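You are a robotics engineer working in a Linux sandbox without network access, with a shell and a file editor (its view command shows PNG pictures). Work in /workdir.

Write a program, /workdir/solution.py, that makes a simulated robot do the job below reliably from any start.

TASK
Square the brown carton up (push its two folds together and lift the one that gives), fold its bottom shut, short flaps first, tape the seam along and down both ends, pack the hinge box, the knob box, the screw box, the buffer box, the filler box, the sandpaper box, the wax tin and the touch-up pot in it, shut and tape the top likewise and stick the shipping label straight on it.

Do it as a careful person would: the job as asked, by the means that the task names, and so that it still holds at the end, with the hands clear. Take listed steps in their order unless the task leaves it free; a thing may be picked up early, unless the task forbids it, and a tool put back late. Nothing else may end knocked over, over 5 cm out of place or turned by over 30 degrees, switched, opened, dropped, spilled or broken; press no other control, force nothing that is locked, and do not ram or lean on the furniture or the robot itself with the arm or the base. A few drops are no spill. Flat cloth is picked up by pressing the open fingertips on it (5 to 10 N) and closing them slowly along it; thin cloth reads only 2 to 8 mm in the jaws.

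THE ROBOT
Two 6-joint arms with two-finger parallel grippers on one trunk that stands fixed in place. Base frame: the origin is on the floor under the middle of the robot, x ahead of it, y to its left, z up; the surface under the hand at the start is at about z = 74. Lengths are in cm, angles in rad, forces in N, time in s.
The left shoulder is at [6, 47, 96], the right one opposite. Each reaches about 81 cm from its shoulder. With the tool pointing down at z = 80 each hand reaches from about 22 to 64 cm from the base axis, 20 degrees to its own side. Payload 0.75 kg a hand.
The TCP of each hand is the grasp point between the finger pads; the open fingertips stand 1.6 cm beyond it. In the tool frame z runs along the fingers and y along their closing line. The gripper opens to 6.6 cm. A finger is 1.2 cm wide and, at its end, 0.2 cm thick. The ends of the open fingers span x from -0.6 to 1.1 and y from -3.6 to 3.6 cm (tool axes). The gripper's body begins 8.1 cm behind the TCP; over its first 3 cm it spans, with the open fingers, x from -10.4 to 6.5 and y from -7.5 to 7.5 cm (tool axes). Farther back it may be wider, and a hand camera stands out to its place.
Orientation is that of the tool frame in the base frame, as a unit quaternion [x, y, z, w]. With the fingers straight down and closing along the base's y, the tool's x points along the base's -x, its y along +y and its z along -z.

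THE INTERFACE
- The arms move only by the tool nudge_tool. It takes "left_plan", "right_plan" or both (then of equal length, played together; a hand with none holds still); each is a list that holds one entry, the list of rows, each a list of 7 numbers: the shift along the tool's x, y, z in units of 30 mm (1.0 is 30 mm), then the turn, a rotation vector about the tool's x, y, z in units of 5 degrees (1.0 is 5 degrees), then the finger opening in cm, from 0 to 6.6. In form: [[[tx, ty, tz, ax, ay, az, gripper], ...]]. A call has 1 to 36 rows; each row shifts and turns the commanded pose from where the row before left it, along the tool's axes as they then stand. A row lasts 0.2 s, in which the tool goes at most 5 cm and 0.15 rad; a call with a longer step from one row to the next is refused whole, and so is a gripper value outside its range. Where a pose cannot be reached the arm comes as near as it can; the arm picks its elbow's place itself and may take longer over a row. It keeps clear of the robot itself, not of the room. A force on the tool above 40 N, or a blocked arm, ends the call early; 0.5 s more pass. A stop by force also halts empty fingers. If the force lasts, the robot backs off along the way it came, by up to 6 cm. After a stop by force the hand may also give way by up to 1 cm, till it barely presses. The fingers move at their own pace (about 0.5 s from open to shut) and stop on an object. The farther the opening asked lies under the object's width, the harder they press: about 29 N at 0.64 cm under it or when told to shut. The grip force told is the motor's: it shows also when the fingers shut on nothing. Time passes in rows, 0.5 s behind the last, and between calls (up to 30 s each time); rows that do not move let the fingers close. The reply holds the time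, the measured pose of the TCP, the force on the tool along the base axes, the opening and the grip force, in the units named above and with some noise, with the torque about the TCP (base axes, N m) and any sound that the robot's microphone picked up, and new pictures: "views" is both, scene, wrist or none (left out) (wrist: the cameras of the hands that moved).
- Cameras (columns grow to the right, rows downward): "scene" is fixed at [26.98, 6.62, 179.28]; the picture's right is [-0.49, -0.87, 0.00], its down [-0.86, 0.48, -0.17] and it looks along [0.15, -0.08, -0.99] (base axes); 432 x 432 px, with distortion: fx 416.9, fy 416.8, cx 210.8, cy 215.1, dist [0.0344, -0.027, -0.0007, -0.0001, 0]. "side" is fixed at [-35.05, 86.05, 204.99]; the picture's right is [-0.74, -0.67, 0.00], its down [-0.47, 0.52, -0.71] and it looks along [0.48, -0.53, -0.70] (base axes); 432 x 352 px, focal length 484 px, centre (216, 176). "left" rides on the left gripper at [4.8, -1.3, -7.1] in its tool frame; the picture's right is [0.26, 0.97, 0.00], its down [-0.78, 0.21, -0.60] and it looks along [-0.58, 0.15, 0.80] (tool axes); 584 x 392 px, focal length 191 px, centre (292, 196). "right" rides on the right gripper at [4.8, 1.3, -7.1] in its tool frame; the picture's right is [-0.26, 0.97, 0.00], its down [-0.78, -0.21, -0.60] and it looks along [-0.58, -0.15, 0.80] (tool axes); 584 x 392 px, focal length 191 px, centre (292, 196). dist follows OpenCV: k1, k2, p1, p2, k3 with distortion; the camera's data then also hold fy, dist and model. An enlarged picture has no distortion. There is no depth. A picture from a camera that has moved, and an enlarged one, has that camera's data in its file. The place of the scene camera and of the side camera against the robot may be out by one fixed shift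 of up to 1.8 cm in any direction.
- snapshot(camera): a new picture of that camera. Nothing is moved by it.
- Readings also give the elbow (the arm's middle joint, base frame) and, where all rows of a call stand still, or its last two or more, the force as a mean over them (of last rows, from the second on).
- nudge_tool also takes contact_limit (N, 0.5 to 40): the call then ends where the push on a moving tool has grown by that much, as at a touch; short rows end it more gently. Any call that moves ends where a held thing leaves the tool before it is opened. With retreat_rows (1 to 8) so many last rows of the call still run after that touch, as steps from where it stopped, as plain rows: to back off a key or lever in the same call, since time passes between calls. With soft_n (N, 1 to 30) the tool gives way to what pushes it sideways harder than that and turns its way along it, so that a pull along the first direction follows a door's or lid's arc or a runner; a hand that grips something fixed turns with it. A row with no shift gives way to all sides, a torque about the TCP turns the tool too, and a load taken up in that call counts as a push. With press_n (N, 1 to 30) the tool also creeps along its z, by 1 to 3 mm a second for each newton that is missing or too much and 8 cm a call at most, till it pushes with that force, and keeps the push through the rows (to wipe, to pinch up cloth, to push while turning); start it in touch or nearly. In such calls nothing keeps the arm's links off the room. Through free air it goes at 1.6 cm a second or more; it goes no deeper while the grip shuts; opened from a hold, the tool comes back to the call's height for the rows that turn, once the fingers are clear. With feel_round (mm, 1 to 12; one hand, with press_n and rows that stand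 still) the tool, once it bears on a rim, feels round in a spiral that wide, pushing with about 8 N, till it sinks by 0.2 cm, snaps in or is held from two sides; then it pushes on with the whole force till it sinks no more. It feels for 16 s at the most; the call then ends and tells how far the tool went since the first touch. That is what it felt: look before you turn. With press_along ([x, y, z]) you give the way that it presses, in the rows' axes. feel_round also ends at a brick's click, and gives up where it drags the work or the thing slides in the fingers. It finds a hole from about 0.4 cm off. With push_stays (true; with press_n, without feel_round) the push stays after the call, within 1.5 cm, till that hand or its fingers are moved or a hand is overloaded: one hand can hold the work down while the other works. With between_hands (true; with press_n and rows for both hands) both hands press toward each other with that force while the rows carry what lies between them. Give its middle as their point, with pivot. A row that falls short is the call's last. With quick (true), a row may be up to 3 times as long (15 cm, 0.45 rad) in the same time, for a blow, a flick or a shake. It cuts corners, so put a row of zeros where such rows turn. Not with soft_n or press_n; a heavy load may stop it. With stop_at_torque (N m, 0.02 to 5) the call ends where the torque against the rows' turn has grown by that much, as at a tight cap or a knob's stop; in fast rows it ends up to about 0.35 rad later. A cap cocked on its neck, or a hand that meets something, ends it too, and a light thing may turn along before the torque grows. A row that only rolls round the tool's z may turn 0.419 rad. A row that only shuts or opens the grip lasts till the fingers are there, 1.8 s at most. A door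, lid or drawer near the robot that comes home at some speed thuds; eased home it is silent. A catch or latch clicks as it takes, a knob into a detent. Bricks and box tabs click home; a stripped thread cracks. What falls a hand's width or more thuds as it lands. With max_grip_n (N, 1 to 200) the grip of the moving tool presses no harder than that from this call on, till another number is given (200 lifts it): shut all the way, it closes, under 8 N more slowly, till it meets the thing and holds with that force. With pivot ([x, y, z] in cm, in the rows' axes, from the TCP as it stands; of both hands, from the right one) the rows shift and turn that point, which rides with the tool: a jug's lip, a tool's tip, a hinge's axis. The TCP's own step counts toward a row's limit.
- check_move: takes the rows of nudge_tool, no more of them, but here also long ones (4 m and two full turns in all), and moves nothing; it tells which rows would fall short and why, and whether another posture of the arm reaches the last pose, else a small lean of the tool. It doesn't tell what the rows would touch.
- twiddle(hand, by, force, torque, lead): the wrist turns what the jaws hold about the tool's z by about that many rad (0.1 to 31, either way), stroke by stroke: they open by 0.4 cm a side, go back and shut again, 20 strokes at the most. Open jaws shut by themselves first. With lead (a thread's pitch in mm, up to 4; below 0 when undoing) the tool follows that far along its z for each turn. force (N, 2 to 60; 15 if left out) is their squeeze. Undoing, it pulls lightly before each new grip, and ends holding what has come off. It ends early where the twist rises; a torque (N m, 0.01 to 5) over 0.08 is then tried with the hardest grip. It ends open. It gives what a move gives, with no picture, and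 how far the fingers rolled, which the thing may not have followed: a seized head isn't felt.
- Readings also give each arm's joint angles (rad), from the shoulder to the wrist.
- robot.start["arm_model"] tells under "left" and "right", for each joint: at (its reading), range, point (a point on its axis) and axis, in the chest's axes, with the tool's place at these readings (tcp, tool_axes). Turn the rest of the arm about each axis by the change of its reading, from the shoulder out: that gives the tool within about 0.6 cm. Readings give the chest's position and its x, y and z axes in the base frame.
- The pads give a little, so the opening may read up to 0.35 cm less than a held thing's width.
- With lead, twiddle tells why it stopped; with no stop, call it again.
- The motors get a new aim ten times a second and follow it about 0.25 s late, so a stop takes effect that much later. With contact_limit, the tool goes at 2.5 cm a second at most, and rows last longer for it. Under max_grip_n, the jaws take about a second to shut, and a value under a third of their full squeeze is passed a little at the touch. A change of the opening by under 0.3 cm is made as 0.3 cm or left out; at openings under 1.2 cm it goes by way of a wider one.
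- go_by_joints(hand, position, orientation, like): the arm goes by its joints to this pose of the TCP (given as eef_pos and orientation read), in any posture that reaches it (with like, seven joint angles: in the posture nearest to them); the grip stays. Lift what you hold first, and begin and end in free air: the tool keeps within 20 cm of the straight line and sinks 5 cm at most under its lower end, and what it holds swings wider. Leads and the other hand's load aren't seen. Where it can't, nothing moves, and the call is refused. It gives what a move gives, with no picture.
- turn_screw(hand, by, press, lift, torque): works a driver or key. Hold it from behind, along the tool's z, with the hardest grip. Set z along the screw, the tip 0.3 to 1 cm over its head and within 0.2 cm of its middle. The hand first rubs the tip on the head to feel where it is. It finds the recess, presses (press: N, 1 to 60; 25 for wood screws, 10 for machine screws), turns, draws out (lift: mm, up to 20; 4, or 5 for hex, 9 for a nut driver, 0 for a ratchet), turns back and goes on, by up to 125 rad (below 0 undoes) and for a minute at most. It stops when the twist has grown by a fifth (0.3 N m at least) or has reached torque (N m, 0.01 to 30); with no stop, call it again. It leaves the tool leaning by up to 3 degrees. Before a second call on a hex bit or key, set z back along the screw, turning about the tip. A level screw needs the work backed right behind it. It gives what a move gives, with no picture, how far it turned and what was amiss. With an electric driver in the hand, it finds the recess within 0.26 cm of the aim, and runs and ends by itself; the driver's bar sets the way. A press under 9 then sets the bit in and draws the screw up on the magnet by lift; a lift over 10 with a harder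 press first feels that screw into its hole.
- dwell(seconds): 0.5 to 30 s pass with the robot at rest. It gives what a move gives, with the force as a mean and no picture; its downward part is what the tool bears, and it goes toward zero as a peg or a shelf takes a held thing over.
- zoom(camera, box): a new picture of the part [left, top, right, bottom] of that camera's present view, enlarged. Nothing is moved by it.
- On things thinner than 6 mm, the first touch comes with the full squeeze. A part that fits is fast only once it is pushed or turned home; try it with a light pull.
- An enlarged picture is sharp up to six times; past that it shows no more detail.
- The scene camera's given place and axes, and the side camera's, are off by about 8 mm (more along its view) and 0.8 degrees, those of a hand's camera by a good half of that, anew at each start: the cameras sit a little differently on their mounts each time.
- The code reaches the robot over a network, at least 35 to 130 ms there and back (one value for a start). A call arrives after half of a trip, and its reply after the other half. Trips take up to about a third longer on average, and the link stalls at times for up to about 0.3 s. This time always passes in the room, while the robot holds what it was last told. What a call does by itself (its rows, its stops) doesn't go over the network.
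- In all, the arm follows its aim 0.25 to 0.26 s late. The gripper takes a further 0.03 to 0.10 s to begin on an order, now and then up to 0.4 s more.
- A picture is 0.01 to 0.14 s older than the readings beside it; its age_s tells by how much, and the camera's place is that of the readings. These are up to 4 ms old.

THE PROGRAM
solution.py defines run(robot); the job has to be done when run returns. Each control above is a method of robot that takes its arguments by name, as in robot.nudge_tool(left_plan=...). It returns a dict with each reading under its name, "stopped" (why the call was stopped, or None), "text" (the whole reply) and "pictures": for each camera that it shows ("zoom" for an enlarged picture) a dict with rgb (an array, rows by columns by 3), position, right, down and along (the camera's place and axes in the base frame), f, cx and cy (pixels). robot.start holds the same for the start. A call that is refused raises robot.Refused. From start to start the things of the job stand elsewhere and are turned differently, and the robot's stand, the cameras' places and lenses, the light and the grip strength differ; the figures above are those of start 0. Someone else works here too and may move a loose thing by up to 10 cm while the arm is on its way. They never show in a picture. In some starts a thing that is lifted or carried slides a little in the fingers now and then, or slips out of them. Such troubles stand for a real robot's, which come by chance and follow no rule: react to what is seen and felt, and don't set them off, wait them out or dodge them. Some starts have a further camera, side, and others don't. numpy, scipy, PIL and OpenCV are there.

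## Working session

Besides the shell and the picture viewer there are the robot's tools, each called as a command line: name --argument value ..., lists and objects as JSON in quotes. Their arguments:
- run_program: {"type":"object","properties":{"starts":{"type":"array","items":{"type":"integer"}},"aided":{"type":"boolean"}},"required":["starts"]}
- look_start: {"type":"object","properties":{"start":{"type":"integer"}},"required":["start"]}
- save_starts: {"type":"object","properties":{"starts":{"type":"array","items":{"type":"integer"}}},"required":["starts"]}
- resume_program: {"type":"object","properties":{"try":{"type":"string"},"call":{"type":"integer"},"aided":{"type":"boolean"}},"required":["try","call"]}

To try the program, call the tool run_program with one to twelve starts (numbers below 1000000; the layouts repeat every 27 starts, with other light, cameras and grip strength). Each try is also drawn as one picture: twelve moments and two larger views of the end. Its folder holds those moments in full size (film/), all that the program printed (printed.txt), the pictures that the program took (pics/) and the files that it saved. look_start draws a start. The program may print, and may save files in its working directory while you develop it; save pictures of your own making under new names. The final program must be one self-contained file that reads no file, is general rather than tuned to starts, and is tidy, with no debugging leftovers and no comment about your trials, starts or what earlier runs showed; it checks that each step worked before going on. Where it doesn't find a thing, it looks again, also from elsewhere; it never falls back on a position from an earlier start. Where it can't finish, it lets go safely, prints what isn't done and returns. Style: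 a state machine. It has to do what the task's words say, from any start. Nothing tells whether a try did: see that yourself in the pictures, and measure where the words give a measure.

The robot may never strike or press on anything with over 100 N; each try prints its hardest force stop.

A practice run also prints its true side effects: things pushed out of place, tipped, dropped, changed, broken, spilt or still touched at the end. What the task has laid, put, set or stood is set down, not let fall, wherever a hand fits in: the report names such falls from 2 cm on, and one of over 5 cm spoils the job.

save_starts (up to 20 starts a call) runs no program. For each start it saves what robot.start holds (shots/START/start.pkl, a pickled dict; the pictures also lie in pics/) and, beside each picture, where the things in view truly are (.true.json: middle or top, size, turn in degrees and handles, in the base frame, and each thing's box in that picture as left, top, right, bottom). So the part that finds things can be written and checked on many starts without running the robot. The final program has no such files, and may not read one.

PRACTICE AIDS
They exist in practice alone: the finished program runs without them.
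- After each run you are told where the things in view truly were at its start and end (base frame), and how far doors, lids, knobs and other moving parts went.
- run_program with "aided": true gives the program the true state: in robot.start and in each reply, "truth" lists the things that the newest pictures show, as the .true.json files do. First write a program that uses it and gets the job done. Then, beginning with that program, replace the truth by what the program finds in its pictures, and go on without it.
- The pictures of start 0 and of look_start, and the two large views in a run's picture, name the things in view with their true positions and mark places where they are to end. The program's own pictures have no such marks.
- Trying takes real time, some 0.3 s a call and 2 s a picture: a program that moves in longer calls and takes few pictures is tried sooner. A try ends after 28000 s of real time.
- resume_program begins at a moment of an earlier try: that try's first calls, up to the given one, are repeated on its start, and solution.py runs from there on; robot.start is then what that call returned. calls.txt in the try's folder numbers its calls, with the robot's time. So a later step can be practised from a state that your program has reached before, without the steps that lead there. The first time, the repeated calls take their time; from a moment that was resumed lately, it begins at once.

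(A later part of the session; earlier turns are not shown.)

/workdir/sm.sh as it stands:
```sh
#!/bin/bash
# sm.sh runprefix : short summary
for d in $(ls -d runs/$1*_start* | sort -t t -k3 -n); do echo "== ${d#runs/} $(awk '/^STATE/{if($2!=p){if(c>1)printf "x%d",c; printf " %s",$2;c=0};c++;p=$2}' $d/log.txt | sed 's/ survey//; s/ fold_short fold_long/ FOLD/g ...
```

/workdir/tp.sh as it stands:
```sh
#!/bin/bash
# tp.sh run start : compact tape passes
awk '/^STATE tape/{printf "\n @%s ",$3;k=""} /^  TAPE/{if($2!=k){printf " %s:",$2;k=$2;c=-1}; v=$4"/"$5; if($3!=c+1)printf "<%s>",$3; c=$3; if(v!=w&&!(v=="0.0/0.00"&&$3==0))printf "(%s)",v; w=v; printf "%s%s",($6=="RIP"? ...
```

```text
truly, parts that move: brown carton front bottom flap turns from 90 (shut) to 0 (open) degrees: 0 at the start, -1.3 to 90.7 on the way, 89.8 at the end; brown carton back wall turns from 90 (shut) to 0 (open) degrees: 178 at the start, 45 to 178 on the way, 92.3 at the end; brown carton left wall turns from 90 (shut) to 0 (open) degrees: 2 at the start, 2 to 95 on the way, 87.7 at the end; brown carton left bottom flap turns from 90 (shut) to 0 (open) degrees: 0 at the start, 0 to 172 on the way, 104.6 at the end; brown carton back bottom flap turns from 90 (shut) to 0 (open) degrees: 0 at the start, -2.5 to 90.7 on the way, 89.9 at the end; brown carton right wall turns from 90 (shut) to 0 (open) degrees: 2 at the start, 2 to 135 on the way, 87.7 at the end; brown carton right bottom flap turns from 90 (shut) to 0 (open) degrees: -0 at the start, -0 to 172 on the way, 104.7 at the end; brown carton back top flap turns from 90 (shut) to 0 (open) degrees: 0 at the start, 0 to 1.3 on the way, 1.3 at the end

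start 123: the program ran to its end; ended at 1031 s after 509 calls; force stops 0; side effects: none; picture: runs/092_start123/film.png
truly, at the start (base frame, cm): brown carton middle [46.0, 1.5, 74.2], turned -90.0 degrees; hinge box middle [32.9, 19.0, 75.8], turned 73.0 degrees; brown carton inside top [41.5, 1.5, 82.8], turned -90.0 degrees; knob box middle [32.4, 32.3, 76.0], turned 118.0 degrees; screw box middle [66.3, 12.0, 75.4], turned 46.0 degrees; buffer box middle [46.3, 35.9, 75.1], turned 18.0 degrees; filler box middle [53.5, 21.5, 75.1], turned -87.0 degrees; sandpaper box middle [54.4, 37.0, 75.2], turned 88.0 degrees; wax tin middle [44.5, 26.7, 75.3], turned -158.0 degrees; touch-up pot middle [65.8, 36.7, 76.0], turned 157.0 degrees; shipping label middle [70.5, -23.0, 81.5], turned -90.0 degrees; brown carton front bottom flap middle [36.6, 1.5, 74.2], turned to 0.0 degrees (shut 90.0, open 0.0); brown carton left bottom flap middle [37.0, 5.0, 74.9], turned to 0.0 degrees (shut 90.0, open 0.0); brown carton back bottom flap middle [36.6, -15.5, 75.2], turned to 0.0 degrees (shut 90.0, open 0.0); brown carton left wall middle [46.0, 5.0, 74.9], turned to 2.0 degrees (shut 90.0, open 0.0); brown carton right bottom flap middle [37.0, -19.0, 74.5], turned to -0.0 degrees (shut 90.0, open 0.0)
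truly, at the end (base frame, cm): brown carton middle [45.3, -3.8, 79.2], turned -84.0 degrees; hinge box middle [39.6, -4.6, 76.2], turned -83.0 degrees; brown carton inside top [36.7, -4.6, 74.8], turned -84.0 degrees; knob box middle [32.1, -3.4, 76.6], turned -84.0 degrees; screw box middle [66.4, 12.0, 75.4], turned 46.0 degrees; filler box middle [38.7, 2.7, 75.8], turned 94.0 degrees; sandpaper box middle [40.6, -12.5, 76.0], turned -85.0 degrees; touch-up pot middle [32.8, -8.3, 76.7], turned 44.0 degrees; shipping label middle [70.5, -23.0, 81.5], turned -90.0 degrees; brown carton right top flap middle [37.9, -17.1, 88.2], turned to -0.0 degrees (shut 90.0, open 0.0); brown carton left top flap middle [35.5, 7.2, 88.2], turned to 0.0 degrees (shut 90.0, open 0.0); end rail middle [44.0, 47.5, 84.3], turned -90.0 degrees; brown carton back top flap middle [28.0, -6.1, 88.6], turned to -1.5 degrees (shut 90.0, open 0.0); brown carton right wall middle [37.9, -17.1, 79.2], turned to 87.7 degrees (shut 90.0, open 0.0); middle rail middle [50.5, 47.5, 84.3], turned -90.0 degrees; hinge block middle [35.5, 48.5, 75.0], turned -90.0 degrees
truly, parts that move: brown carton front bottom flap turns from 90 (shut) to 0 (open) degrees: 0 at the start, -1.4 to 90.5 on the way, 90.2 at the end; brown carton left bottom flap turns from 90 (shut) to 0 (open) degrees: 0 at the start, 0 to 172 on the way, 89.9 at the end; brown carton back bottom flap turns from 90 (shut) to 0 (open) degrees: 0 at the start, -2.6 to 90.7 on the way, 90.2 at the end; brown carton left wall turns from 90 (shut) to 0 (open) degrees: 2 at the start, 2 to 90.3 on the way, 87.7 at the end; brown carton right bottom flap turns from 90 (shut) to 0 (open) degrees: -0 at the start, -0 to 172 on the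 way, 89.9 at the end; brown carton back wall turns from 90 (shut) to 0 (open) degrees: 178 at the start, 45 to 178 on the way, 92.3 at the end; brown carton right wall turns from 90 (shut) to 0 (open) degrees: 2 at the start, 2 to 135 on the way, 87.7 at the end; brown carton right top flap turns from 90 (shut) to 0 (open) degrees: -0 at the start, -0 to -0 on the way, -0 at the end

start 126: the program ran to its end; ended at 950 s after 504 calls; force stops 8, the hardest at 40 N; side effects: none; picture: runs/092_start126/film.png
truly, at the start (base frame, cm): brown carton middle [42.7, -16.7, 74.2], turned -81.0 degrees; hinge box middle [28.8, 6.7, 75.8], turned 73.0 degrees; brown carton inside top [38.3, -17.4, 82.8], turned -81.0 degrees; knob box middle [36.9, 11.1, 76.0], turned -87.0 degrees; screw box middle [43.3, 1.2, 75.4], turned 5.0 degrees; buffer box middle [55.8, 23.6, 75.1], turned 148.0 degrees; filler box middle [29.6, 20.0, 75.1], turned 147.0 degrees; sandpaper box middle [52.2, 15.1, 75.2], turned -159.0 degrees; wax tin middle [60.3, -16.9, 75.3], turned -31.0 degrees; touch-up pot middle [61.1, 4.0, 76.0], turned 55.0 degrees; shipping label middle [62.7, -37.4, 81.5], turned -79.0 degrees; brown carton left wall middle [42.2, -13.2, 74.9], turned to 2.0 degrees (shut 90.0, open 0.0); brown carton front bottom flap middle [33.4, -18.1, 74.2], turned to 0.0 degrees (shut 90.0, open 0.0); brown carton left bottom flap middle [33.3, -14.6, 74.9], turned to 0.0 degrees (shut 90.0, open 0.0); brown carton back wall middle [45.3, -33.4, 75.2], turned to 178.0 degrees (shut 90.0, open 0.0); brown carton back bottom flap middle [36.1, -34.9, 75.2], turned to 0.0 degrees (shut 90.0, open 0.0)
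truly, at the end (base frame, cm): brown carton middle [29.5, -7.2, 87.6], turned -11.0 degrees; hinge box middle [60.4, 42.8, 75.8], turned -3.0 degrees; brown carton inside top [31.1, 1.4, 92.1], turned -11.0 degrees; knob box middle [41.0, 17.3, 76.0], turned 50.0 degrees; screw box middle [62.1, 33.8, 75.4], turned -13.0 degrees; buffer box middle [55.8, 23.6, 75.1], turned 148.0 degrees; filler box middle [29.6, 20.0, 75.1], turned 147.0 degrees; sandpaper box middle [52.2, 15.1, 75.2], turned -159.0 degrees; wax tin middle [60.3, -16.9, 75.3], turned -31.0 degrees; touch-up pot middle [61.1, 4.0, 76.0], turned 55.0 degrees; shipping label middle [62.7, -37.4, 81.5], turned -79.0 degrees; end rail middle [39.0, 32.5, 84.3], turned -90.0 degrees; middle rail middle [45.5, 32.5, 84.3], turned -90.0 degrees; brown carton back bottom flap middle [32.3, 5.6, 92.7], turned to 90.4 degrees (shut 90.0, open 0.0); brown carton back wall middle [33.1, 9.8, 87.6], turned to 91.4 degrees (shut 90.0, open 0.0); brown carton front bottom flap middle [30.3, -2.9, 92.7], turned to 90.3 degrees (shut 90.0, open 0.0)
truly, parts that move: brown carton left wall turns from 90 (shut) to 0 (open) degrees: 2 at the start, 2 to 90.2 on the way, 88.6 at the end; brown carton front bottom flap turns from 90 (shut) to 0 (open) degrees: 0 at the start, -1.4 to 90.7 on the way, 90.3 at the end; brown carton left bottom flap turns from 90 (shut) to 0 (open) degrees: 0 at the start, 0 to 172 on the way, 103.8 at the end; brown carton back wall turns from 90 (shut) to 0 (open) degrees: 178 at the start, 45 to 178 on the way, 91.4 at the end; brown carton back bottom flap turns from 90 (shut) to 0 (open) degrees: 0 at the start, -2.5 to 90.8 on the way, 90.4 at the end; brown carton right bottom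 flap turns from 90 (shut) to 0 (open) degrees: -0 at the start, -0 to 172 on the way, 103.9 at the end; brown carton back top flap turns from 90 (shut) to 0 (open) degrees: 0 at the start, 0 to 0 on the way, 0 at the end; brown carton left top flap turns from 90 (shut) to 0 (open) degrees: 0 at the start, 0 to 0 on the way, -0 at the end

start 128: the program ran to its end; ended at 1516 s after 884 calls; force stops 0; side effects: kit gun is still touched; picture: runs/092_start128/film.png
truly, at the start (base frame, cm): brown carton middle [50.9, -4.2, 74.2], turned -92.0 degrees; hinge box middle [36.2, 17.1, 75.8], turned -97.0 degrees; brown carton inside top [46.4, -4.0, 82.8], turned -92.0 degrees; knob box middle [29.5, 28.4, 76.0], turned 119.0 degrees; screw box middle [45.9, 24.8, 75.4], turned -104.0 degrees; buffer box middle [29.4, 2.6, 75.1], turned -45.0 degrees; filler box middle [45.3, 12.4, 75.1], turned 8.0 degrees; sandpaper box middle [53.2, 28.4, 75.2], turned -94.0 degrees; wax tin middle [63.0, 23.6, 75.3], turned -58.0 degrees; touch-up pot middle [55.3, 17.7, 76.0], turned 18.0 degrees; shipping label middle [72.2, -26.4, 81.5], turned -120.0 degrees; end rail middle [39.0, 42.5, 84.3], turned -90.0 degrees; middle rail middle [45.5, 42.5, 84.3], turned -90.0 degrees; end rail middle [52.0, 42.5, 84.3], turned -90.0 degrees; pin hinge middle [30.5, 39.7, 76.0], turned -90.0 degrees; brown carton left bottom flap middle [42.0, -0.4, 74.9], turned to 0.0 degrees (shut 90.0, open 0.0)
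truly, at the end (base frame, cm): brown carton middle [40.0, -0.9, 79.2], turned -37.0 degrees; hinge box middle [36.8, -5.3, 76.1], turned 145.0 degrees; brown carton inside top [34.8, -7.8, 74.8], turned -37.0 degrees; knob box middle [30.7, -10.0, 76.6], turned 54.0 degrees; screw box middle [36.3, -6.1, 79.3], turned 146.0 degrees; buffer box middle [26.1, -6.4, 75.8], turned -42.0 degrees; filler box middle [30.7, -1.3, 75.8], turned -38.0 degrees; sandpaper box middle [43.8, -9.9, 76.0], turned -32.0 degrees; wax tin middle [40.3, -16.7, 76.0], turned -123.0 degrees; touch-up pot middle [34.7, -12.9, 76.6], turned -15.0 degrees; shipping label middle [72.2, -26.4, 81.5], turned -120.0 degrees; red tape gun middle [30.9, -4.6, 104.9], turned -45.0 degrees; brown carton left top flap middle [28.7, -3.2, 83.9], turned to 89.8 degrees (shut 90.0, open 0.0); brown carton front top flap middle [37.4, -4.4, 84.3], turned to 90.1 degrees (shut 90.0, open 0.0); brown carton left wall middle [25.1, -0.6, 79.2], turned to 88.9 degrees (shut 90.0, open 0.0); brown carton back top flap middle [32.4, -11.5, 84.3], turned to 89.5 degrees (shut 90.0, open 0.0)
truly, parts that move: brown carton left bottom flap turns from 90 (shut) to 0 (open) degrees: 0 at the start, 0 to 172 on the way, 89.7 at the end; brown carton back bottom flap turns from 90 (shut) to 0 (open) degrees: 0 at the start, -2.5 to 90.7 on the way, 90 at the end; brown carton right bottom flap turns from 90 (shut) to 0 (open) degrees: -0 at the start, -0 to 172 on the way, 89.7 at the end; brown carton front bottom flap turns from 90 (shut) to 0 (open) degrees: 0 at the start, 0 to 90.6 on the way, 90 at the end; brown carton right wall turns from 90 (shut) to 0 (open) degrees: 2 at the start, 2 to 134.4 on the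 way, 89 at the end; brown carton back top flap turns from 90 (shut) to 0 (open) degrees: 0 at the start, -1.2 to 90.3 on the way, 89.5 at the end; brown carton back wall turns from 90 (shut) to 0 (open) degrees: 178 at the start, 45.6 to 178 on the way, 91 at the end; brown carton left wall turns from 90 (shut) to 0 (open) degrees: 2 at the start, 2 to 106.6 on the way, 88.9 at the end

start 131: the program ran to its end; ended at 325 s after 180 calls; force stops 1, the hardest at 42 N; side effects: kit carton left bottom is still touched; kit carton right bottom is still touched; picture: runs/092_start131/film.png
truly, at the start (base frame, cm): brown carton middle [41.3, -1.5, 74.2], turned -80.0 degrees; hinge box middle [38.4, 34.6, 75.8], turned 89.0 degrees; brown carton inside top [36.9, -2.3, 82.8], turned -80.0 degrees; knob box middle [31.0, 19.5, 76.0], turned -25.0 degrees; screw box middle [62.6, 38.6, 75.4], turned -33.0 degrees; buffer box middle [59.4, 29.4, 75.1], turned 32.0 degrees; filler box middle [61.2, 8.8, 75.1], turned -165.0 degrees; sandpaper box middle [48.9, 29.8, 75.2], turned 11.0 degrees; wax tin middle [55.7, 17.5, 75.3], turned 133.0 degrees; touch-up pot middle [45.0, 20.3, 76.0], turned 128.0 degrees; shipping label middle [66.2, -25.7, 81.5], turned -92.0 degrees; middle rail middle [45.5, 47.5, 84.3], turned -90.0 degrees; end rail middle [39.0, 47.5, 84.3], turned -90.0 degrees; end rail middle [52.0, 47.5, 84.3], turned -90.0 degrees; rail rack middle [45.5, 47.5, 75.4], turned -90.0 degrees; brown carton left bottom flap middle [31.8, 0.4, 74.9], turned to 0.0 degrees (shut 90.0, open 0.0)
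truly, at the end (base frame, cm): brown carton middle [32.5, -25.1, 76.4], turned -91.0 degrees; hinge box middle [38.4, 34.6, 75.8], turned 89.0 degrees; knob box middle [38.4, 24.1, 76.0], turned -25.0 degrees; screw box middle [62.6, 38.6, 75.4], turned -33.0 degrees; buffer box middle [59.4, 29.4, 75.1], turned 32.0 degrees; filler box middle [61.2, 8.8, 75.1], turned -165.0 degrees; sandpaper box middle [48.9, 29.8, 75.2], turned 11.0 degrees; wax tin middle [55.7, 17.5, 75.3], turned 133.0 degrees; touch-up pot middle [45.0, 20.3, 76.0], turned 128.0 degrees; shipping label middle [66.2, -25.7, 81.5], turned -92.0 degrees; brown carton back wall middle [28.8, -21.0, 92.9], turned to 79.6 degrees (shut 90.0, open 0.0); brown carton back top flap middle [38.0, -21.0, 94.9], turned to 0.2 degrees (shut 90.0, open 0.0); brown carton back bottom flap middle [19.7, -21.0, 90.9], turned to 0.1 degrees (shut 90.0, open 0.0); brown carton right wall middle [30.5, -35.2, 85.4], turned to 100.4 degrees (shut 90.0, open 0.0); brown carton right top flap middle [39.3, -35.3, 87.4], turned to -0.9 degrees (shut 90.0, open 0.0); brown carton right bottom flap middle [21.7, -35.3, 83.5], turned to -0.5 degrees (shut 90.0, open 0.0)
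truly, parts that move: brown carton left bottom flap turns from 90 (shut) to 0 (open) degrees: 0 at the start, -0.4 to 0 on the way, -0.2 at the end; brown carton back bottom flap turns from 90 (shut) to 0 (open) degrees: 0 at the start, 0 to 0.1 on the way, 0.1 at the end; brown carton right bottom flap turns from 90 (shut) to 0 (open) degrees: -0 at the start, -8.1 to -0 on the way, -0.5 at the end; brown carton back wall turns from 90 (shut) to 0 (open) degrees: 178 at the start, 45 to 178 on the way, 79.6 at the end; brown carton front bottom flap turns from 90 (shut) to 0 (open) degrees: 0 at the start, 0 to 0.1 on the way, 0.1 at the end; brown carton right wall turns from 90 (shut) to 0 (open) degrees: 2 at the start, 2 to 135 on the way, 100.4 at the end; brown carton right top flap turns from 90 (shut) to 0 (open) degrees: -0 at the start, -1.3 to -0 on the way, -0.9 at the end; brown carton back top flap turns from 90 (shut) to 0 (open) degrees: 0 at the start, 0 to 0.2 on the way, 0.2 at the end

start 133: the program ran to its end; ended at 1193 s after 651 calls; force stops 0; side effects: none; picture: runs/092_start133/film.png
truly, at the start (base frame, cm): brown carton middle [40.4, 8.6, 74.2], turned -89.0 degrees; hinge box middle [33.7, 26.4, 75.8], turned -136.0 degrees; brown carton inside top [36.0, 8.5, 82.8], turned -89.0 degrees; knob box middle [38.1, 36.8, 76.0], turned -13.0 degrees; screw box middle [62.1, 31.8, 75.4], turned -150.0 degrees; buffer box middle [64.6, 48.9, 75.1], turned 148.0 degrees; filler box middle [62.5, 8.9, 75.1], turned -84.0 degrees; sandpaper box middle [50.6, 40.0, 75.2], turned -43.0 degrees; wax tin middle [51.1, 26.6, 75.3], turned 109.0 degrees; touch-up pot middle [62.6, 20.3, 76.0], turned -130.0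 degrees; shipping label middle [65.8, -18.0, 81.5], turned -84.0 degrees; end rail middle [39.0, 52.5, 84.3], turned -90.0 degrees; middle rail middle [45.5, 52.5, 84.3], turned -90.0 degrees; end rail middle [52.0, 52.5, 84.3], turned -90.0 degrees; brown carton back bottom flap middle [31.4, -8.6, 75.2], turned to 0.0 degrees (shut 90.0, open 0.0); brown carton back wall middle [40.7, -8.4, 75.2], turned to 178.0 degrees (shut 90.0, open 0.0)
truly, at the end (base frame, cm): brown carton middle [40.6, -2.1, 79.2], turned -37.0 degrees; hinge box middle [37.4, -6.4, 76.1], turned 145.0 degrees; brown carton inside top [35.3, -9.0, 74.8], turned -37.0 degrees; knob box middle [30.9, -11.1, 76.6], turned -36.0 degrees; screw box middle [25.9, -6.8, 76.1], turned -39.0 degrees; buffer box middle [38.0, -5.7, 79.0], turned -36.0 degrees; filler box middle [43.6, -10.8, 75.8], turned -41.0 degrees; sandpaper box middle [31.4, -1.6, 76.0], turned -40.0 degrees; wax tin middle [40.1, -17.3, 76.0], turned 67.0 degrees; touch-up pot middle [35.2, -13.7, 76.6], turned -135.0 degrees; shipping label middle [37.6, -5.0, 84.5], turned -126.0 degrees; brown carton back top flap middle [32.8, -12.5, 84.3], turned to 89.8 degrees (shut 90.0, open 0.0); end rail middle [39.0, 52.5, 84.3], turned -90.0 degrees; brown carton right top flap middle [41.6, -13.8, 83.9], turned to 90.0 degrees (shut 90.0, open 0.0); brown carton back wall middle [30.2, -16.0, 79.2], turned to 90.4 degrees (shut 90.0, open 0.0); middle rail middle [45.5, 52.5, 84.3], turned -90.0 degrees
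truly, parts that move: brown carton back bottom flap turns from 90 (shut) to 0 (open) degrees: 0 at the start, -2.5 to 90.7 on the way, 90 at the end; brown carton back wall turns from 90 (shut) to 0 (open) degrees: 178 at the start, 45 to 178 on the way, 90.4 at the end; brown carton left bottom flap turns from 90 (shut) to 0 (open) degrees: 0 at the start, 0 to 172 on the way, 89.7 at the end; brown carton right bottom flap turns from 90 (shut) to 0 (open) degrees: -0 at the start, -0 to 172 on the way, 89.7 at the end; brown carton front bottom flap turns from 90 (shut) to 0 (open) degrees: 0 at the start, 0 to 90.4 on the way, 90 at the end; brown carton left wall turns from 90 (shut) to 0 (open) degrees: 2 at the start, 2 to 91 on the way, 89.6 at the end; brown carton left top flap turns from 90 (shut) to 0 (open) degrees: 0 at the start, 0 to 137.7 on the way, 90 at the end; brown carton front top flap turns from 90 (shut) to 0 (open) degrees: 0 at the start, 0 to 90.3 on the way, 90.3 at the end
```

```bash
cd /workdir && ./sm.sh 092 "^TROUBLE|^FAIL|^END" 12 | cut -c1-260
```

```text
== 092_start108  clearx2 OPEN stand FOLD TAPE turn_over packx9 FOLD R assess FOLD R assess fold_long R assess FOLD R assess FOLD R assess fold_short give_up | done 581 t 1170 | wall 85 
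  NOTE 414 fold_long:2089 row 13 (left hand): the arm was blocked (hand on something outside); the commanded pose is now the measu
TROUBLE fold_long 414 row 13 (left hand): the arm was blocked (hand on something outside); the commanded pose is now the measured 
TROUBLE fold_long 451 row 10 (right hand):  40 N
TROUBLE fold_long 470 row 11 (right hand):  40 N
  NOTE 507 fold_long:2089 row 13 (left hand): the arm was blocked (hand on something outside); the commanded pose is now the measu
TROUBLE fold_long 507 row 13 (left hand): the arm was blocked (hand on something outside); the commanded pose is now the measured 
TROUBLE fold_long 544 row 10 (right hand):  40 N
END done 581 t 1170 ['shutting the top', 'taping the top', 'labelling']
== 092_start110  clearx2 OPEN stand FOLD TAPE turn_over pack | pack 643 t 1511 | wall 86 
  NOTE 249 settle:386 left hand out of reach, approached as far as the arm can: row 1 (row 1: the arm would meet the robot's body;
END pack 643 t 1511 ['packing', 'shutting the top', 'taping the top', 'labelling']
== 092_start112  clearx2 OPEN stand FOLD TAPE turn_over pack | pack 864 t 1548 | wall 85 
END pack 864 t 1548 ['packing', 'shutting the top', 'taping the top', 'labelling']
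== 092_start114  clearx2 OPEN stand FOLD TAPE TAPE turn_over packx13 FOLD TAPE LABEL | done 715 t 1396 | wall 85 
END done 715 t 1396 []
== 092_start117  clearx2 OPEN stand FOLD TAPE turn_over R assess pack R assess pack R assess pack R assess packx8 R assess pack R assess pack give_up | done 478 t 956 | wall 84 
  NOTE 103 fold_short:2076 left hand out of reach, approached as far as the arm can: row 1 (row 1: the arm can't take that pose fr
  NOTE 225 turn_over:2196 left hand out of reach, approached as far as the arm can: row 2 (row 2: the arm would meet the robot's b
TROUBLE turn_over 225 left hand out of reach, approached as far as the arm can: row 2 (row 2: the arm would meet the robot's body;
TROUBLE pack 251 the wax tin does not go in [2256, 2268]
TROUBLE pack 281 row 7 (left hand):  40 N
TROUBLE pack 313 row 7 (left hand):  40 N
TROUBLE pack 435 the screw box is out of reach [2253, 1831]
TROUBLE pack 456 the touch-up pot does not go in [2256, 2268]
TROUBLE pack 473 the screw box is out of reach [2253, 1831]
END done 478 t 956 ['packing', 'shutting the top', 'taping the top', 'labelling']
== 092_start119  clearx2 OPEN stand FOLD TAPE turn_over pack | pack 850 t 1519 | wall 85 
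END pack 850 t 1519 ['packing', 'shutting the top', 'taping the top', 'labelling']
== 092_start121  clearx2 OPEN stand FOLD fetch_gun tape R assess fetch_gun tape R assess fetch_gun tape R assess fetch_gun tape Rx2 assess fetch_gun tape R give_up | done 472 t 908 | wall 86 
  NOTE 201 seek:1711 row 1 (right hand): the arm was blocked; the commanded pose is now the measured one
TROUBLE tape 201 row 1 (right hand): the arm was blocked; the commanded pose is now the measured one [2148, 1732]
TROUBLE tape 284 the tape does not stick [2146, 1729]
TROUBLE tape 365 the tape does not stick [2146, 1729]
  NOTE 406 tape:2138 right hand out of reach, approached as far as the arm can: row 13 (row 13: the arm is stretched; short by 0.7
TROUBLE tape 406 right hand out of reach, approached as far as the arm can: row 13 (row 13: the arm is stretched; short by 0.7 cm 
  NOTE 410 draw_back:1586 row 5 (right hand): the arm was blocked; the commanded pose is now the measured one
  NOTE 411 draw_back:1586 row 5 (right hand): the arm was blocked; the commanded pose is now the measured one
  NOTE 415 return_gun:2162 right hand out of reach, approached as far as the arm can: row 18 (row 18: the arm would meet the robot
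TROUBLE recover 415 right hand out of reach, approached as far as the arm can: row 18 (row 18: the arm would meet the robot's body
  NOTE 453 tape:2138 right hand out of reach, approached as far as the arm can: row 18 (row 18: the arm is stretched; short by 0.8
TROUBLE tape 453 right hand out of reach, approached as far as the arm can: row 18 (row 18: the arm is stretched; short by 0.8 cm 
== 092_start123  clearx2 OPEN stand FOLD TAPE turn_over packx40 give_up | done 509 t 1031 | wall 86 
END done 509 t 1031 ['packing', 'shutting the top', 'taping the top', 'labelling']
== 092_start126  clearx3 OPEN stand FOLD fetch_gun tape R assess fetch_gun tape R assess fetch_gun tape R assess fetch_gun tape Rx2 assess fetch_gun tape R give_up | done 504 t 950 | wall 85 
TROUBLE tape 233 row 3 (right hand):  40 N
TROUBLE tape 318 the tape does not stick [2146, 1729]
TROUBLE tape 397 the tape does not stick [2146, 1729]
  NOTE 429 measure_gun:2121 right hand out of reach, approached as far as the arm can: row 29 (row 29: the arm is stretched; short
TROUBLE tape 429 right hand out of reach, approached as far as the arm can: row 29 (row 29: the arm is stretched; short by 0.5 cm 
  NOTE 437 return_gun:2162 right hand out of reach, approached as far as the arm can: row 8 (row 8: the arm would meet the robot's
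TROUBLE recover 437 right hand out of reach, approached as far as the arm can: row 8 (row 8: the arm would meet the robot's body; 
  NOTE 478 tape:2138 right hand out of reach, approached as far as the arm can: row 32 (row 32: the arm is stretched; short by 0.4
TROUBLE tape 478 right hand out of reach, approached as far as the arm can: row 32 (row 32: the arm is stretched; short by 0.4 cm 
  NOTE 482 draw_back:1586 row 5 (right hand): the arm was blocked; the commanded pose is now the measured one
TROUBLE recover 486 row 4 (right hand):  40 N
TROUBLE give_up 492 row 4 (right hand):  40 N
== 092_start128  clearx2 OPEN square assess stand FOLD TAPE turn_over packx9 FOLD fetch_gun tape R assess TAPE TAPE fetch_gun tape | return_gun 884 t 1516 | wall 26 90 
  NOTE 527 seek:1711 row 6 (right hand): the arm was blocked; the commanded pose is now the measured one
TROUBLE tape 527 row 6 (right hand): the arm was blocked; the commanded pose is now the measured one [2148, 1729]
END return_gun 884 t 1516 ['taping the top', 'labelling']
== 092_start131  clearx2 OPEN R assess R assess R assess R assess R assess R assess give_up | done 180 t 325 | wall 112 102 101 101 100 100 
TROUBLE assess 55 row 5 (right hand):  42 N
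TROUBLE assess 75 the carton does not look as it should [2008, 1661]
TROUBLE assess 95 the carton does not look as it should [2008, 1661]
TROUBLE assess 115 the carton does not look as it should [2008, 1661]
TROUBLE assess 135 the carton does not look as it should [2008, 1661]
TROUBLE assess 155 the carton does not look as it should [2008, 1661]
TROUBLE assess 175 the carton does not look as it should [2008, 1661]
END done 180 t 325 ['squaring the carton', 'shutting the bottom', 'taping the bottom', 'turning the carton over', 'packing', 'shut
== 092_start133  clearx2 OPEN stand FOLD TAPE turn_over packx10 fold_shortx2 fold_long fetch_gun tape R assess TAPE LABEL | done 651 t 1193 | wall 85 
TROUBLE tape 500 the tape does not stick [2146, 1729]
END done 651 t 1193 []
```

```bash
cd /workdir && for s in 108 110 112 114 117 119 121 123 126 128 133; do echo == $s; ./tp.sh 092 $s | sed 's/(0.0\/0.40)/d/g; s/(1.1\/0.30)/r/g; s/(-1.1\/0.30)/l/g; s/(2.0\/0.30)/R/g; s/<[0-9.]*>//g' | cut -c1-190 | grep -v '^ *$' | grep -v '^ *TROUBLE *\(TROUBLE *\)*$'; done
```

```text
== 108
 @123  N:**-* S:*-*--*-*-*-*-*-*-*-*-*-* F:**-* =18 TROUBLE  TROUBLE  TROUBLE  TROUBLE  TROUBLE 
== 110
 @156  N:*-*- S:--d*--**-*-*-*-*-*-*-*-*-*- F:**-* =17
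== 112
 @136  N:**-* S:*-*-*-*-*-*-*-*-*-*-*-** F:**-- =18
== 114
 @138  N:*--* S:*--*-*-*--*--*-*-*-*-*-* F:*-*-d-r-l-R- =15
 @240  N:*-** S:---d-r-l-R-(0.0/0.00)-*-*-*-*-*-*--**-*-*-d-r-l-R- F:**-* =16
 @594  N:*-** S:--*-*-*-*-*-*-*--**-*-*- F:***- =17
== 117
 @137  N:***- S:*-*--**-*--*-*-*-*-*-*-* F:**-* =18 TROUBLE  TROUBLE  TROUBLE  TROUBLE  TROUBLE  TROUBLE  TROUBLE 
== 119
 @118  N:*-*- S:*-*-*-*-*-*-*-*--*-**-** F:**-* =18
== 121
 @134  N:*-*- S:*-*-*-*-*-*-*-*-*-*-*-*- F:**--d-r- TROUBLE 
 @232  N:-d-r-l-R-(0.0/0.00)---d-r-l-R- S:---d-r-l-R- TROUBLE 
 @313  N:-d-r-l-R-(0.0/0.00)---d-r-l-R- S:---d-r-l-R- TROUBLE 
 @394  TROUBLE  TROUBLE 
 @441  TROUBLE  TROUBLE 
== 123
 @121  N:**-* S:*-*-*-*-*-*-*-*-*-*-*-*- F:***- =18
== 126
 @153  N:-d**-- S:*-*-*-*-*-*-*-*-*-*--*-* F:---d-r-l-R-(0.0/0.00)-d-r-Sl-R- TROUBLE 
 @264  N:-d-r-l-R-(0.0/0.00)---d-r-l-R- S:--*---d-r-l-R- TROUBLE 
 @347  N:-d-r-l-R-(0.0/0.00)---d-r-l-R- S:---d-r-l-R- TROUBLE 
 @427  TROUBLE  TROUBLE 
 @466  TROUBLE  TROUBLE  TROUBLE 
== 128
 @155  N:**-* S:*-*-*-*-*-*-*-*-*-*---d-r*-*- F:(1.1/0.00)*--* =17
 @438  N:*-*- S:*---d-r*-*-*-*-*---(1.1/0.40)-(2.2/0.30)-(0.0/0.30)-(3.1/0.30)-r*-*-*-*-*-(1.1/0.40)-(2.2/0.30)-(0.0/0.30)-(3.1/0.30)- F:(1.1/0.00)---(1.1/0.40)-(2.2/0.30)-(0.0/0.30)- TROUBL
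 @556  N:*---d-r-l-R- S:---d*--*-*-*-*-*-*-*-*-*-*-* F:--*-d-r-l-R- =14
 @667  N:-d-r-l-R-(0.0/0.00)---d-r-l-R- S:--*-*-*-*-*---d-r*-*-*-*-*-** F:(1.1/0.00)***-(1.1/0.40)* =16
 @782  N:-d-r*---(1.1/0.40)-(2.2/0.30)-(0.0/0.30)-(3.1/0.30)- S:(1.1/0.00)--*-*-*--**-*-*-*-*---(1.1/0.40)-(2.2/0.30)-(0.0/0.30)***-d-r-l-R- F:**--d-r*S
== 133
 @119  N:*-*- S:-*-*-*-**-*-*---d*--**-*-*- F:**-* =17
 @423  N:*---d-r-l-R- S:***-*-*-*-*--*-*-*---d-r-l-R-(0.0/0.00)---d-r-l-R- TROUBLE 
 @528  N:*-*- S:*-**--*-*--**-*-*-*-*-*- F:**-* =17
```

```bash
cd /workdir && awk '/STATE pack/{f=1} f' runs/092_start112/log.txt | cut -c1-190 | sed -n 1,110p | grep -v "^[0-9]* [0-9]* settle" | head -90
```

```text
STATE pack 246 t 469
  PLAN pick_options filler box [58. -21.] 17 0.3s
  PLAN plan_packing filler box 5.33 ('right', -18, 180, 0) (1, 19, 0) at [3.5 7.6 0.6] best pick 2.00 0.4s
  PLAN plan_packing filler box 5.33 ('right', -18, 180, 0) (-1, 19, 0) at [3.5 -7.6 0.6] best pick 2.00 0.4s
247 475 park:1571 l [28.1 33. 110. ] e[0.1 -0. -0. ] F[1 0 -4] g6.6
248 480 pick:1858 r [57.7 -20.2 80.7] e[0.1 0.2 0.1] F[-11 -3 2] g5.6
  SEE filler box True m0.99 moved 0.3 err [-0.2 0.1] 0
250 482 pick:1867 r [57.4 -20.2 74.7] e[0.1 0.2 0.1] F[1 0 3] g5.6
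251 484 pick:1869 r [57.4 -20.1 74.7] e[0. 0.3 0. ] F[-1 0 5] g3.3
252 485 pick:1875 r [57.4 -20.1 80.7] e[0.1 0.3 0.1] F[2 1 -4] g3.3 G29
253 489 stow:2264 r [32.9 -2. 96.9] e[0. 0.2 0.3] F[4 8 0] g3.3 G29
254 491 stow:2265 r [35.2 3.3 84. ] e[-0. 0.2 0.3] F[-3 -7 1] g3.3 G29
258 496 stow:2270 r [35.3 3. 79.2] e[0.1 -0.1 0.2] F[0 1 2] g3.3 G29
259 497 stow:2270 r [35.4 3.1 76.6] e[0.2 -0. 0.5] F[-1 0 6] g3.3 G29
260 500 let_go:1887 r [35.4 3.1 76.6] e[0.2 -0. 0.5] F[1 1 0] g4.6
261 503 stow:2274 r [32.9 -2.3 96.7] e[0.1 -0.1 0.1] F[4 7 0] g4.6
  STOWED filler box [3.37 7.61 0.6 ] true (array([3.6, 7.5, 2.3]), np.float64(-0.0), 5)
STATE pack 262 t 503
  PLAN pick_options sandpaper box [48. 22.] 13 0.6s
  PLAN plan_packing sandpaper box 4.56 ('left', -12, 180, 0) (-1, 19, -8) at [3.5 -7.6 0.6] best pick 1.87 0.2s
263 508 park:1571 r [28.1 -32.9 109.9] e[0.1 0.1 -0.1] F[5 4 2] g6.6
264 512 pick:1858 l [47.7 22.2 80.8] e[-0.1 -0.1 0.1] F[-5 3 2] g6.6
  SEE sandpaper box True m0.99 moved 0.1 err [-0.2 0.3] 0
266 514 pick:1867 l [47.5 22.2 74.4] e[-0.3 -0.2 -0.2] F[0 -1 2] g6.6
268 516 pick:1869 l [47.7 22.3 74.4] e[-0.1 -0.1 -0.2] F[2 -2 5] g4.6
269 518 pick:1875 l [47.9 22.1 81. ] e[0.1 -0.2 0.4] F[0 0 -4] g4.6 G29
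270 525 stow:2264 l [33.5 -7.7 96.2] e[0.1 0.1 -0.4] F[0 2 2] g4.6 G29
271 527 stow:2265 l [36.9 -12.2 84.2] e[0.3 0.1 -0.1] F[-4 11 0] g4.6 G29
273 529 stow:2270 l [36.8 -12. 79.6] e[0.1 0.2 -0.2] F[1 -1 2] g4.6 G29
274 531 stow:2270 l [36.9 -12.1 77.3] e[0.2 0.1 0.5] F[-2 3 6] g4.6 G29
275 533 let_go:1887 l [36.8 -11.9 76.5] e[0.2 0.3 -0.3] F[1 -2 2] g6.0
276 536 stow:2274 l [33.2 -7.6 96.8] e[-0.2 0.2 0.2] F[4 -10 0] g6.0
  STOWED sandpaper box [3.9 -7.55 0.6 ] true (array([3.7, -7.7, 2.5]), np.float64(-3.0), 6)
STATE pack 277 t 536
  PLAN pick_options buffer box [39. 25.] 0 1.0s
  PLAN plan_packing buffer box -inf None None at [-3.5 8.4 0.6] best pick -9.00 0.0s
  PLAN plan_packing buffer box -inf None None at [-3.5 -8.4 0.6] best pick -9.00 0.0s
  PLAN pick_options wax tin [46. 8.] 7 0.6s
  PLAN plan_packing wax tin 1.05 ('left', -36, 75, 0) (1, 19, 14) at [-3.5 8.6 0.6] best pick 1.62 0.3s
  PLAN plan_packing wax tin 3.92 ('left', -30, 45, 0) (-1, 23, -8) at [-3.5 -8.6 0.6] best pick 1.62 0.1s
278 544 pick:1858 l [45.5 7.8 80.7] e[-0.2 0. 0.1] F[-9 6 1] g6.6
  SEARCH wax tin False [46.06 8.19] -> [46.06 8.19] [-0. 0.2] -0
  SEE wax tin False m-0.25 moved 0.0 err [-0. 0.2] -0
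280 546 locate:1631 l [46.5 11.9 99.3] e[0.1 0.1 0.6] F[4 -1 -2] g6.6
282 550 park:1571 l [28. 32.9 110.1] e[0. -0.1 0.1] F[4 -4 3] g6.6
  SEARCH wax tin False [46.06 8.19] -> [46.06 8.19] [-0. 0.2] -0
  SEE wax tin False m-0.11 moved 0.0 err [-0. 0.2] -0
283 553 locate:1631 r [37.9 2. 96.9] e[0. 0. 0.3] F[-3 -8 -2] g6.6
285 556 park:1571 r [27.9 -33.1 110. ] e[-0.1 -0.1 0. ] F[5 3 3] g6.6
  SEARCH wax tin False [46.06 8.19] -> [46.06 8.19] [-0. 0.2] -0
  SEE wax tin False m-0.11 moved 0.0 err [-0. 0.2] -0
286 558 locate:1637 l [36. 37.4 98.7] e[-0.2 -0.2 -0.1] F[0 0 2] g6.6
288 560 locate:1637 l [37.9 20.6 96.5] e[0.1 0.4 -0.1] F[-5 3 -1] g6.6
290 562 locate:1637 l [31.1 -6.3 97.1] e[0.1 0.2 0.1] F[-4 10 -1] g6.6
292 566 park:1571 l [28.1 33.2 110. ] e[0.1 0.2 -0. ] F[4 -3 2] g6.6
293 568 locate:1637 l [46. 26.9 95.8] e[-0. -0. 0.1] F[-5 5 -1] g6.6
295 570 locate:1637 l [45.9 14.3 96.8] e[-0.3 -0.2 0. ] F[-5 4 -1] g6.6
297 573 locate:1637 l [53.7 2.1 91.9] e[0.2 -0.1 -0. ] F[-10 5 0] g6.6
299 577 park:1571 l [28.1 33. 110.1] e[0.1 -0. 0.1] F[4 -4 1] g6.6
300 578 locate:1637 r [36. -37.4 98.8] e[-0.1 0.2 0. ] F[0 0 3] g6.6
302 580 locate:1637 r [37.6 -20.4 96.6] e[-0.1 -0.2 0. ] F[-6 -3 0] g6.6
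304 583 locate:1637 r [30.8 6.5 97.2] e[-0.3 -0. 0.2] F[-4 -9 -2] g6.6
306 586 park:1571 r [28.3 -33. 110. ] e[0.3 0. -0. ] F[5 3 3] g6.6
307 589 locate:1637 r [46.1 -26.8 95.9] e[-0. 0.1 0.1] F[-5 -4 0] g6.6
309 592 locate:1637 r [48.3 -17.2 96.8] e[0.1 0.1 -0. ] F[-6 -5 -1] g6.6
311 596 locate:1637 r [53.5 -2.1 91.8] e[0. 0.1 -0.1] F[-9 -6 0] g6.6
313 600 park:1571 r [28.1 -33.1 109.8] e[0.1 -0.1 -0.2] F[5 3 2] g6.6
  SEARCH wax tin True [46.06 8.19] -> [45.94 8.19] [-0.2 0.2] -0
STATE pack 313 t 600
  PLAN pick_options buffer box [39. 25.] 0 1.1s
  PLAN plan_packing buffer box -inf None None at [-3.5 8.4 0.6] best pick -9.00 0.0s
  PLAN plan_packing buffer box -inf None None at [-3.5 -8.4 0.6] best pick -9.00 0.0s
  PLAN pick_options wax tin [46. 8.] 7 0.8s
  PLAN plan_packing wax tin 0.95 ('left', -36, 75, 0) (1, 19, 14) at [-3.5 8.6 0.6] best pick 1.62 0.4s
  PLAN plan_packing wax tin 3.92 ('left', -30, 45, 0) (-1, 23, -8) at [-3.5 -8.6 0.6] best pick 1.62 0.1s
314 608 pick:1858 l [45.3 7.6 80.6] e[-0.2 -0.1 0. ] F[-9 6 2] g6.6
  SEARCH wax tin False [45.94 8.19] -> [45.94 8.19] [-0.2 0.2] -0
  SEE wax tin False m-0.13 moved 0.0 err [-0.2 0.2] -0
316 610 locate:1631 l [46.5 11.9 99.4] e[0.1 0.1 0.8] F[10 -6 2] g6.6
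318 613 park:1571 l [28. 33.1 110. ] e[0. 0.1 -0. ] F[6 -4 4] g6.6
  SEARCH wax tin False [45.94 8.19] -> [45.94 8.19] [-0.2 0.2] -0
  SEE wax tin False m-0.03 moved 0.0 err [-0.2 0.2] -0
319 616 locate:1631 r [37.8 2. 96.9] e[0. 0.1 0.3] F[-4 -8 -2] g6.6
321 620 park:1571 r [28.1 -33.1 110.1] e[0.1 -0.1 0.1] F[4 2 3] g6.6
  SEARCH wax tin False [45.94 8.19] -> [45.94 8.19] [-0.2 0.2] -0
  SEE wax tin False m-0.03 moved 0.0 err [-0.2 0.2] -0
322 621 locate:1637 l [35.9 37.4 98.7] e[-0.2 -0.2 -0. ] F[1 0 2] g6.6
324 623 locate:1637 l [37.6 20.2 96.5] e[-0.1 0.1 -0.1] F[-6 3 -2] g6.6
326 626 locate:1637 l [30.9 -6.8 97. ] e[-0.1 -0.3 -0.1] F[-5 9 -3] g6.6
328 629 park:1571 l [28.1 32.9 109.9] e[0.1 -0.1 -0.1] F[5 -4 3] g6.6
```

```bash
cd /workdir && diff src_c16/c_vision.py src/c_vision.py; sed -n 1,135p src/c_vision.py; for s in 110 119 123; do grep -E "SEE|SEARCH" runs/092_start$s/log.txt | tail -8; done
```

```text
38a39,40
>         bench = np.uint8(self.colours == BENCH)
>         self.colours[bench > cv2.dilate(cv2.erode(bench, np.ones((3, 3))), np.ones((3, 3)))] = OTHER
57c59,60
<     rgb = np.vstack([view.rgb for view in views])
---
>     points = np.mgrid[27:62:0.7, -50:35:0.7, TABLE:TABLE + 1].reshape(3, -1).T
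>     rgb = np.hstack([np.dstack([view.colour_at(points, band) for band in cv2.split(view.rgb)]) for view in views])
59c62
<     arm.gain = BENCH_RGB / np.median(rgb[(abs(hue - 130) < 60) & (abs(saturation - 0.24) < 0.16) & (value > 0.2)], axis=0)
---
>     arm.gain = BENCH_RGB / np.median(rgb[(abs(hue - 130) < 65) & (abs(saturation - 0.27) < 0.18) & (value > 0.2)], axis=0)
255c258
<     likely = cv2.GaussianBlur(plan, (0, 0), size * 0.6) - cv2.GaussianBlur(plan, (0, 0), size * 1.5)
---
>     likely = cv2.GaussianBlur(plan, (0, 0), size * 0.4 + 2) - cv2.GaussianBlur(plan, (0, 0), size * 1.2 + 3)
271c274
<     for rank, spot in enumerate(places[:3]):
---
>     for rank, spot in enumerate(places[:7]):
274c277,279
<             found.append((match - 0.1 * rank, on_table(*x), match))
---
>             found.append((match - 0.04 * rank, on_table(*x), match))
>             if match > 0.85:
>                 break
409c414
<             bare += view.colour_at(cells, cv2.morphologyEx(np.uint8(view.colours == BENCH), cv2.MORPH_OPEN, np.ones((3, 3))))
---
>             bare += view.colour_at(cells, view.colours == BENCH)


# ---------------------------------------------------------------- pictures

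UNSEEN, OTHER, BENCH, CARD, GREY, WHITE, BLUE, TEAL, YELLOW, RED, ORANGE, PURPLE, GREEN = range(13)
BENCH_RGB = vec(84, 96, 79)
PALETTE = {GREY: (0, 360, 0, 0.2, 0.3), BENCH: (72, 155, 0.09, 0.4, 0.19), WHITE: (0, 360, 0, 0.2, 0.66),
           CARD: (20, 47, 0.3, 0.68, 0.17), BLUE: (200, 245, 0.4, 1, 0.1), TEAL: (158, 198, 0.36, 1, 0.1),
           YELLOW: (44, 66, 0.55, 1, 0.15), RED: (340, 372, 0.45, 1, 0.12), ORANGE: (12, 38, 0.68, 1, 0.15),
           PURPLE: (252, 300, 0.3, 1, 0.1), GREEN: (92, 145, 0.4, 1, 0.1)}
FINGERTIPS = np.array([(0.55, -3.35, TIP), (0.3, 3.6, TIP)])


def to_hsv(rgb):
    return cv2.split(cv2.cvtColor(np.float32(rgb) / 255, cv2.COLOR_RGB2HSV))


class View:
    """A hand camera's picture and the joint angles it was taken at."""

    def __init__(self, arm, picture):
        self.arm, self.rgb = arm, picture["rgb"]
        self.f, self.centre = picture["f"], vec(picture["cx"], picture["cy"])
        self.joints, self.way = inverse(arm.hand, arm.reported, arm.joints), arm.way.copy()
        self.seat = arm.reported.inv() @ Pose(picture["position"], axes(picture["along"], picture["right"]))
        self.develop()

    def place(self):
        arm = self.arm
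        self.pose = forward(arm.hand, self.joints + arm.offsets + arm.play * self.way) @ self.seat @ arm.mount
        return self.pose

    def develop(self):
        """Sorts the pixels into the colours of PALETTE: hue from, hue to, saturation from, to, least brightness."""
        hue, saturation, value = to_hsv(cv2.GaussianBlur(np.float32(self.rgb * self.arm.gain), (0, 0), 0.5))
        self.colours = np.where(value > 0.27, OTHER, UNSEEN).astype(np.uint8)
        for colour, (h0, h1, s0, s1, v0) in PALETTE.items():
            self.colours[((hue - h0) % 360 <= h1 - h0) & (saturation >= s0) & (saturation <= s1) & (value > v0)] = colour
        bench = np.uint8(self.colours == BENCH)
        self.colours[bench > cv2.dilate(cv2.erode(bench, np.ones((3, 3))), np.ones((3, 3)))] = OTHER
        self.place()

    def local(self, points):
        return (points - self.pose.p) @ self.pose.R

    def pixels(self, local):
        return self.centre - 0.5 + self.f * local[..., :2] / np.maximum(local[..., 2:], 1e-3)

    def colour_at(self, points, colours=None):
        colours = self.colours if colours is None else colours
        u, v = np.moveaxis(np.round(self.pixels(self.local(points))).astype(int), -1, 0)
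        height, width = colours.shape
        inside = (u >= 0) & (u < width) & (v >= 0) & (v < height)
        return np.where(inside, colours[v * inside, u * inside], UNSEEN)


def balance(arm, views):
    """Sets the camera's colour gains by the green of the bench."""
    points = np.mgrid[27:62:0.7, -50:35:0.7, TABLE:TABLE + 1].reshape(3, -1).T
    rgb = np.hstack([np.dstack([view.colour_at(points, band) for band in cv2.split(view.rgb)]) for view in views])
    hue, saturation, value = to_hsv(rgb)
    arm.gain = BENCH_RGB / np.median(rgb[(abs(hue - 130) < 65) & (abs(saturation - 0.27) < 0.18) & (value > 0.2)], axis=0)


def find_fingertips(view, mask):
    pixels = np.argwhere(cv2.morphologyEx(mask, cv2.MORPH_OPEN, np.ones((2, 2))))[:, ::-1]
    found = []
    for side in (-1, 1):
        end, root = view.pixels(view.seat.inv() @ np.array([(1, side * 3.4, TIP), (2, side * 4.3, -3)]))
        near = pixels[np.linalg.norm(pixels - end, axis=1) < 35]
        reach = near @ unit(end - root)
        found.append(near[reach > reach.max() - 2].mean(axis=0))
    return np.array(found)


def match_features(views, masks):
    """Pairs of rays to the same spot: the numbers of the two views and the ray in each."""
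    sift = cv2.SIFT_create(contrastThreshold=0.02, enable_precise_upscale=True)
    features, pairs = [], []
    for i, view in enumerate(views):
        free = 1 - cv2.dilate(masks[view.arm.hand], np.ones((13, 13)))
        keys, looks = sift.detectAndCompute(cv2.cvtColor(view.rgb, cv2.COLOR_RGB2GRAY), free)
        if len(keys) < 10:
            continue
        rays = np.array([[*((vec(*key.pt) + 0.5 - view.centre) / view.f), 1] for key in keys])
        looks = np.sqrt(looks / looks.sum(axis=1, keepdims=True))
        for j, other_rays, other_looks in features:
            unlike = np.sqrt(np.maximum(2 - 2 * looks @ other_looks.T, 0))
            best, two = unlike.argmin(axis=1), np.partition(unlike, 1, axis=1)
            sure = (unlike.argmin(axis=0)[best] == np.arange(len(best))) & (two[:, 0] < 0.75 * two[:, 1])
            pairs += [(i, j, *rays[k], *other_rays[best[k]]) for k in np.flatnonzero(sure)]
        features.append((i, rays, looks))
    return np.array(pairs)


def ray_misses(views, pairs):
    """By how many pixels each pair of rays fails to meet."""
    places, turns = map(np.array, zip(*[(pose.p, pose.R) for pose in map(View.place, views)]))
    i, j = pairs[:, :2].astype(int).T
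    a, b = np.einsum("nij,nj->ni", turns[i], pairs[:, 2:5]), np.einsum("nij,nj->ni", turns[j], pairs[:, 5:])
    base = places[j] - places[i]
    slopes = [np.einsum("nij,ni->nj", turns[k], np.cross(base, ray))[:, :2] for k, ray in ((i, b), (j, a))]
    return views[0].f * (a * np.cross(base, b)).sum(axis=1) / np.linalg.norm(np.hstack(slopes), axis=1)


class Calibration:
    """Finds the joint offsets, gear play and camera mounts under which views taken with open fingers agree."""

    SPREAD = np.tile(np.repeat([1, 2.5, 0.12, 0.35, 0.5], [3, 3, 6, 3, 3]), 2)

    def __init__(self, views):
        self.views, self.tips, masks = views, {}, {}
        for hand in SIDE:
            own = [view for view in views if view.arm.hand == hand]
            balance(own[0].arm, own)
            masks[hand] = np.uint8(np.percentile([(view.rgb * view.arm.gain).max(axis=2) for view in own], 85, axis=0) < 78)
            self.tips[hand] = own[0], find_fingertips(own[0], masks[hand])
        self.pairs = match_features(views, masks)
        self.x = np.zeros(len(self.SPREAD))
        self.height = None
        self.solve(20, 12, 8, 5, 3, 2, 1.4, 1, 0.7, 0.7, 0.7)

    def mean_height(self):
        return np.mean([view.pose.p[2] for view in self.views])

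    def misses(self, x):
        others = [x / self.SPREAD]
        for (view, seen), part in zip(self.tips.values(), x.reshape(2, -1)):
            arm, side = view.arm, -SIDE[view.arm.hand]
            arm.offsets, arm.play = part[:6], part[6:12]
            arm.mount = Pose(part[12:15], from_rotvec(np.radians(part[15:])))
            others.append((view.pixels((view.seat @ arm.mount).inv() @ (FINGERTIPS * vec(1, side, 1))[::side]) - seen).ravel())
        rays = ray_misses(self.views, self.pairs)
        return np.concatenate([rays, *others, [(self.mean_height() - self.height) / 0.01] if self.height else []])

  SEARCH wax tin False [61.14 -5.72] -> [61.14 -5.72] [-0.4 -0.2] 0
  SEE wax tin False m0.32 moved 0.0 err [-0.4 -0.2] 0
  SEE wax tin True m0.52 moved 0.2 err [-0.2 -0.3] 0
  SEARCH wax tin False [61.32 -5.81] -> [61.32 -5.81] [-0.2 -0.3] 0
  SEE wax tin False m-0.14 moved 0.0 err [-0.2 -0.3] 0
  SEARCH wax tin False [61.32 -5.81] -> [61.32 -5.81] [-0.2 -0.3] 0
  SEE wax tin False m0.31 moved 0.0 err [-0.2 -0.3] 0
  SEE wax tin True m0.51 moved 0.1 err [-0.3 -0.2] 0
  SEARCH wax tin True [36.38 26.75] -> [36.38 26.75] [-0.4 0.2] -0
  SEARCH wax tin False [36.38 26.75] -> [36.38 26.75] [-0.4 0.2] -0
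  SEE wax tin False m-0.34 moved 0.0 err [-0.4 0.2] -0
  SEARCH wax tin False [36.38 26.75] -> [36.38 26.75] [-0.4 0.2] -0
  SEE wax tin False m0.11 moved 0.0 err [-0.4 0.2] -0
  SEARCH wax tin False [36.38 26.75] -> [36.38 26.75] [-0.4 0.2] -0
  SEE wax tin False m0.34 moved 0.0 err [-0.4 0.2] -0
  SEARCH wax tin True [36.38 26.75] -> [36.31 26.75] [-0.5 0.2] -0
  SEARCH screw box True [59.69 15.94] -> [67. 11.62] [0.6 -0.4] 0
  SEE screw box True m1.00 moved 0.0 err [0.6 -0.4] -0
  SEE screw box True m1.00 moved 0.6 err [0.2 -0. ] -0
  SEARCH screw box True [59.64 15.99] -> [66.94 11.69] [0.5 -0.3] 0
  SEE screw box True m1.00 moved 0.0 err [0.6 -0.3] 0
  SEE screw box True m1.00 moved 0.5 err [0.2 -0.1] -1
  SEARCH screw box True [59.66 15.96] -> [67. 11.69] [0.6 -0.3] 3
  SEE screw box True m0.99 moved 0.0 err [0.6 -0.3] 3
```

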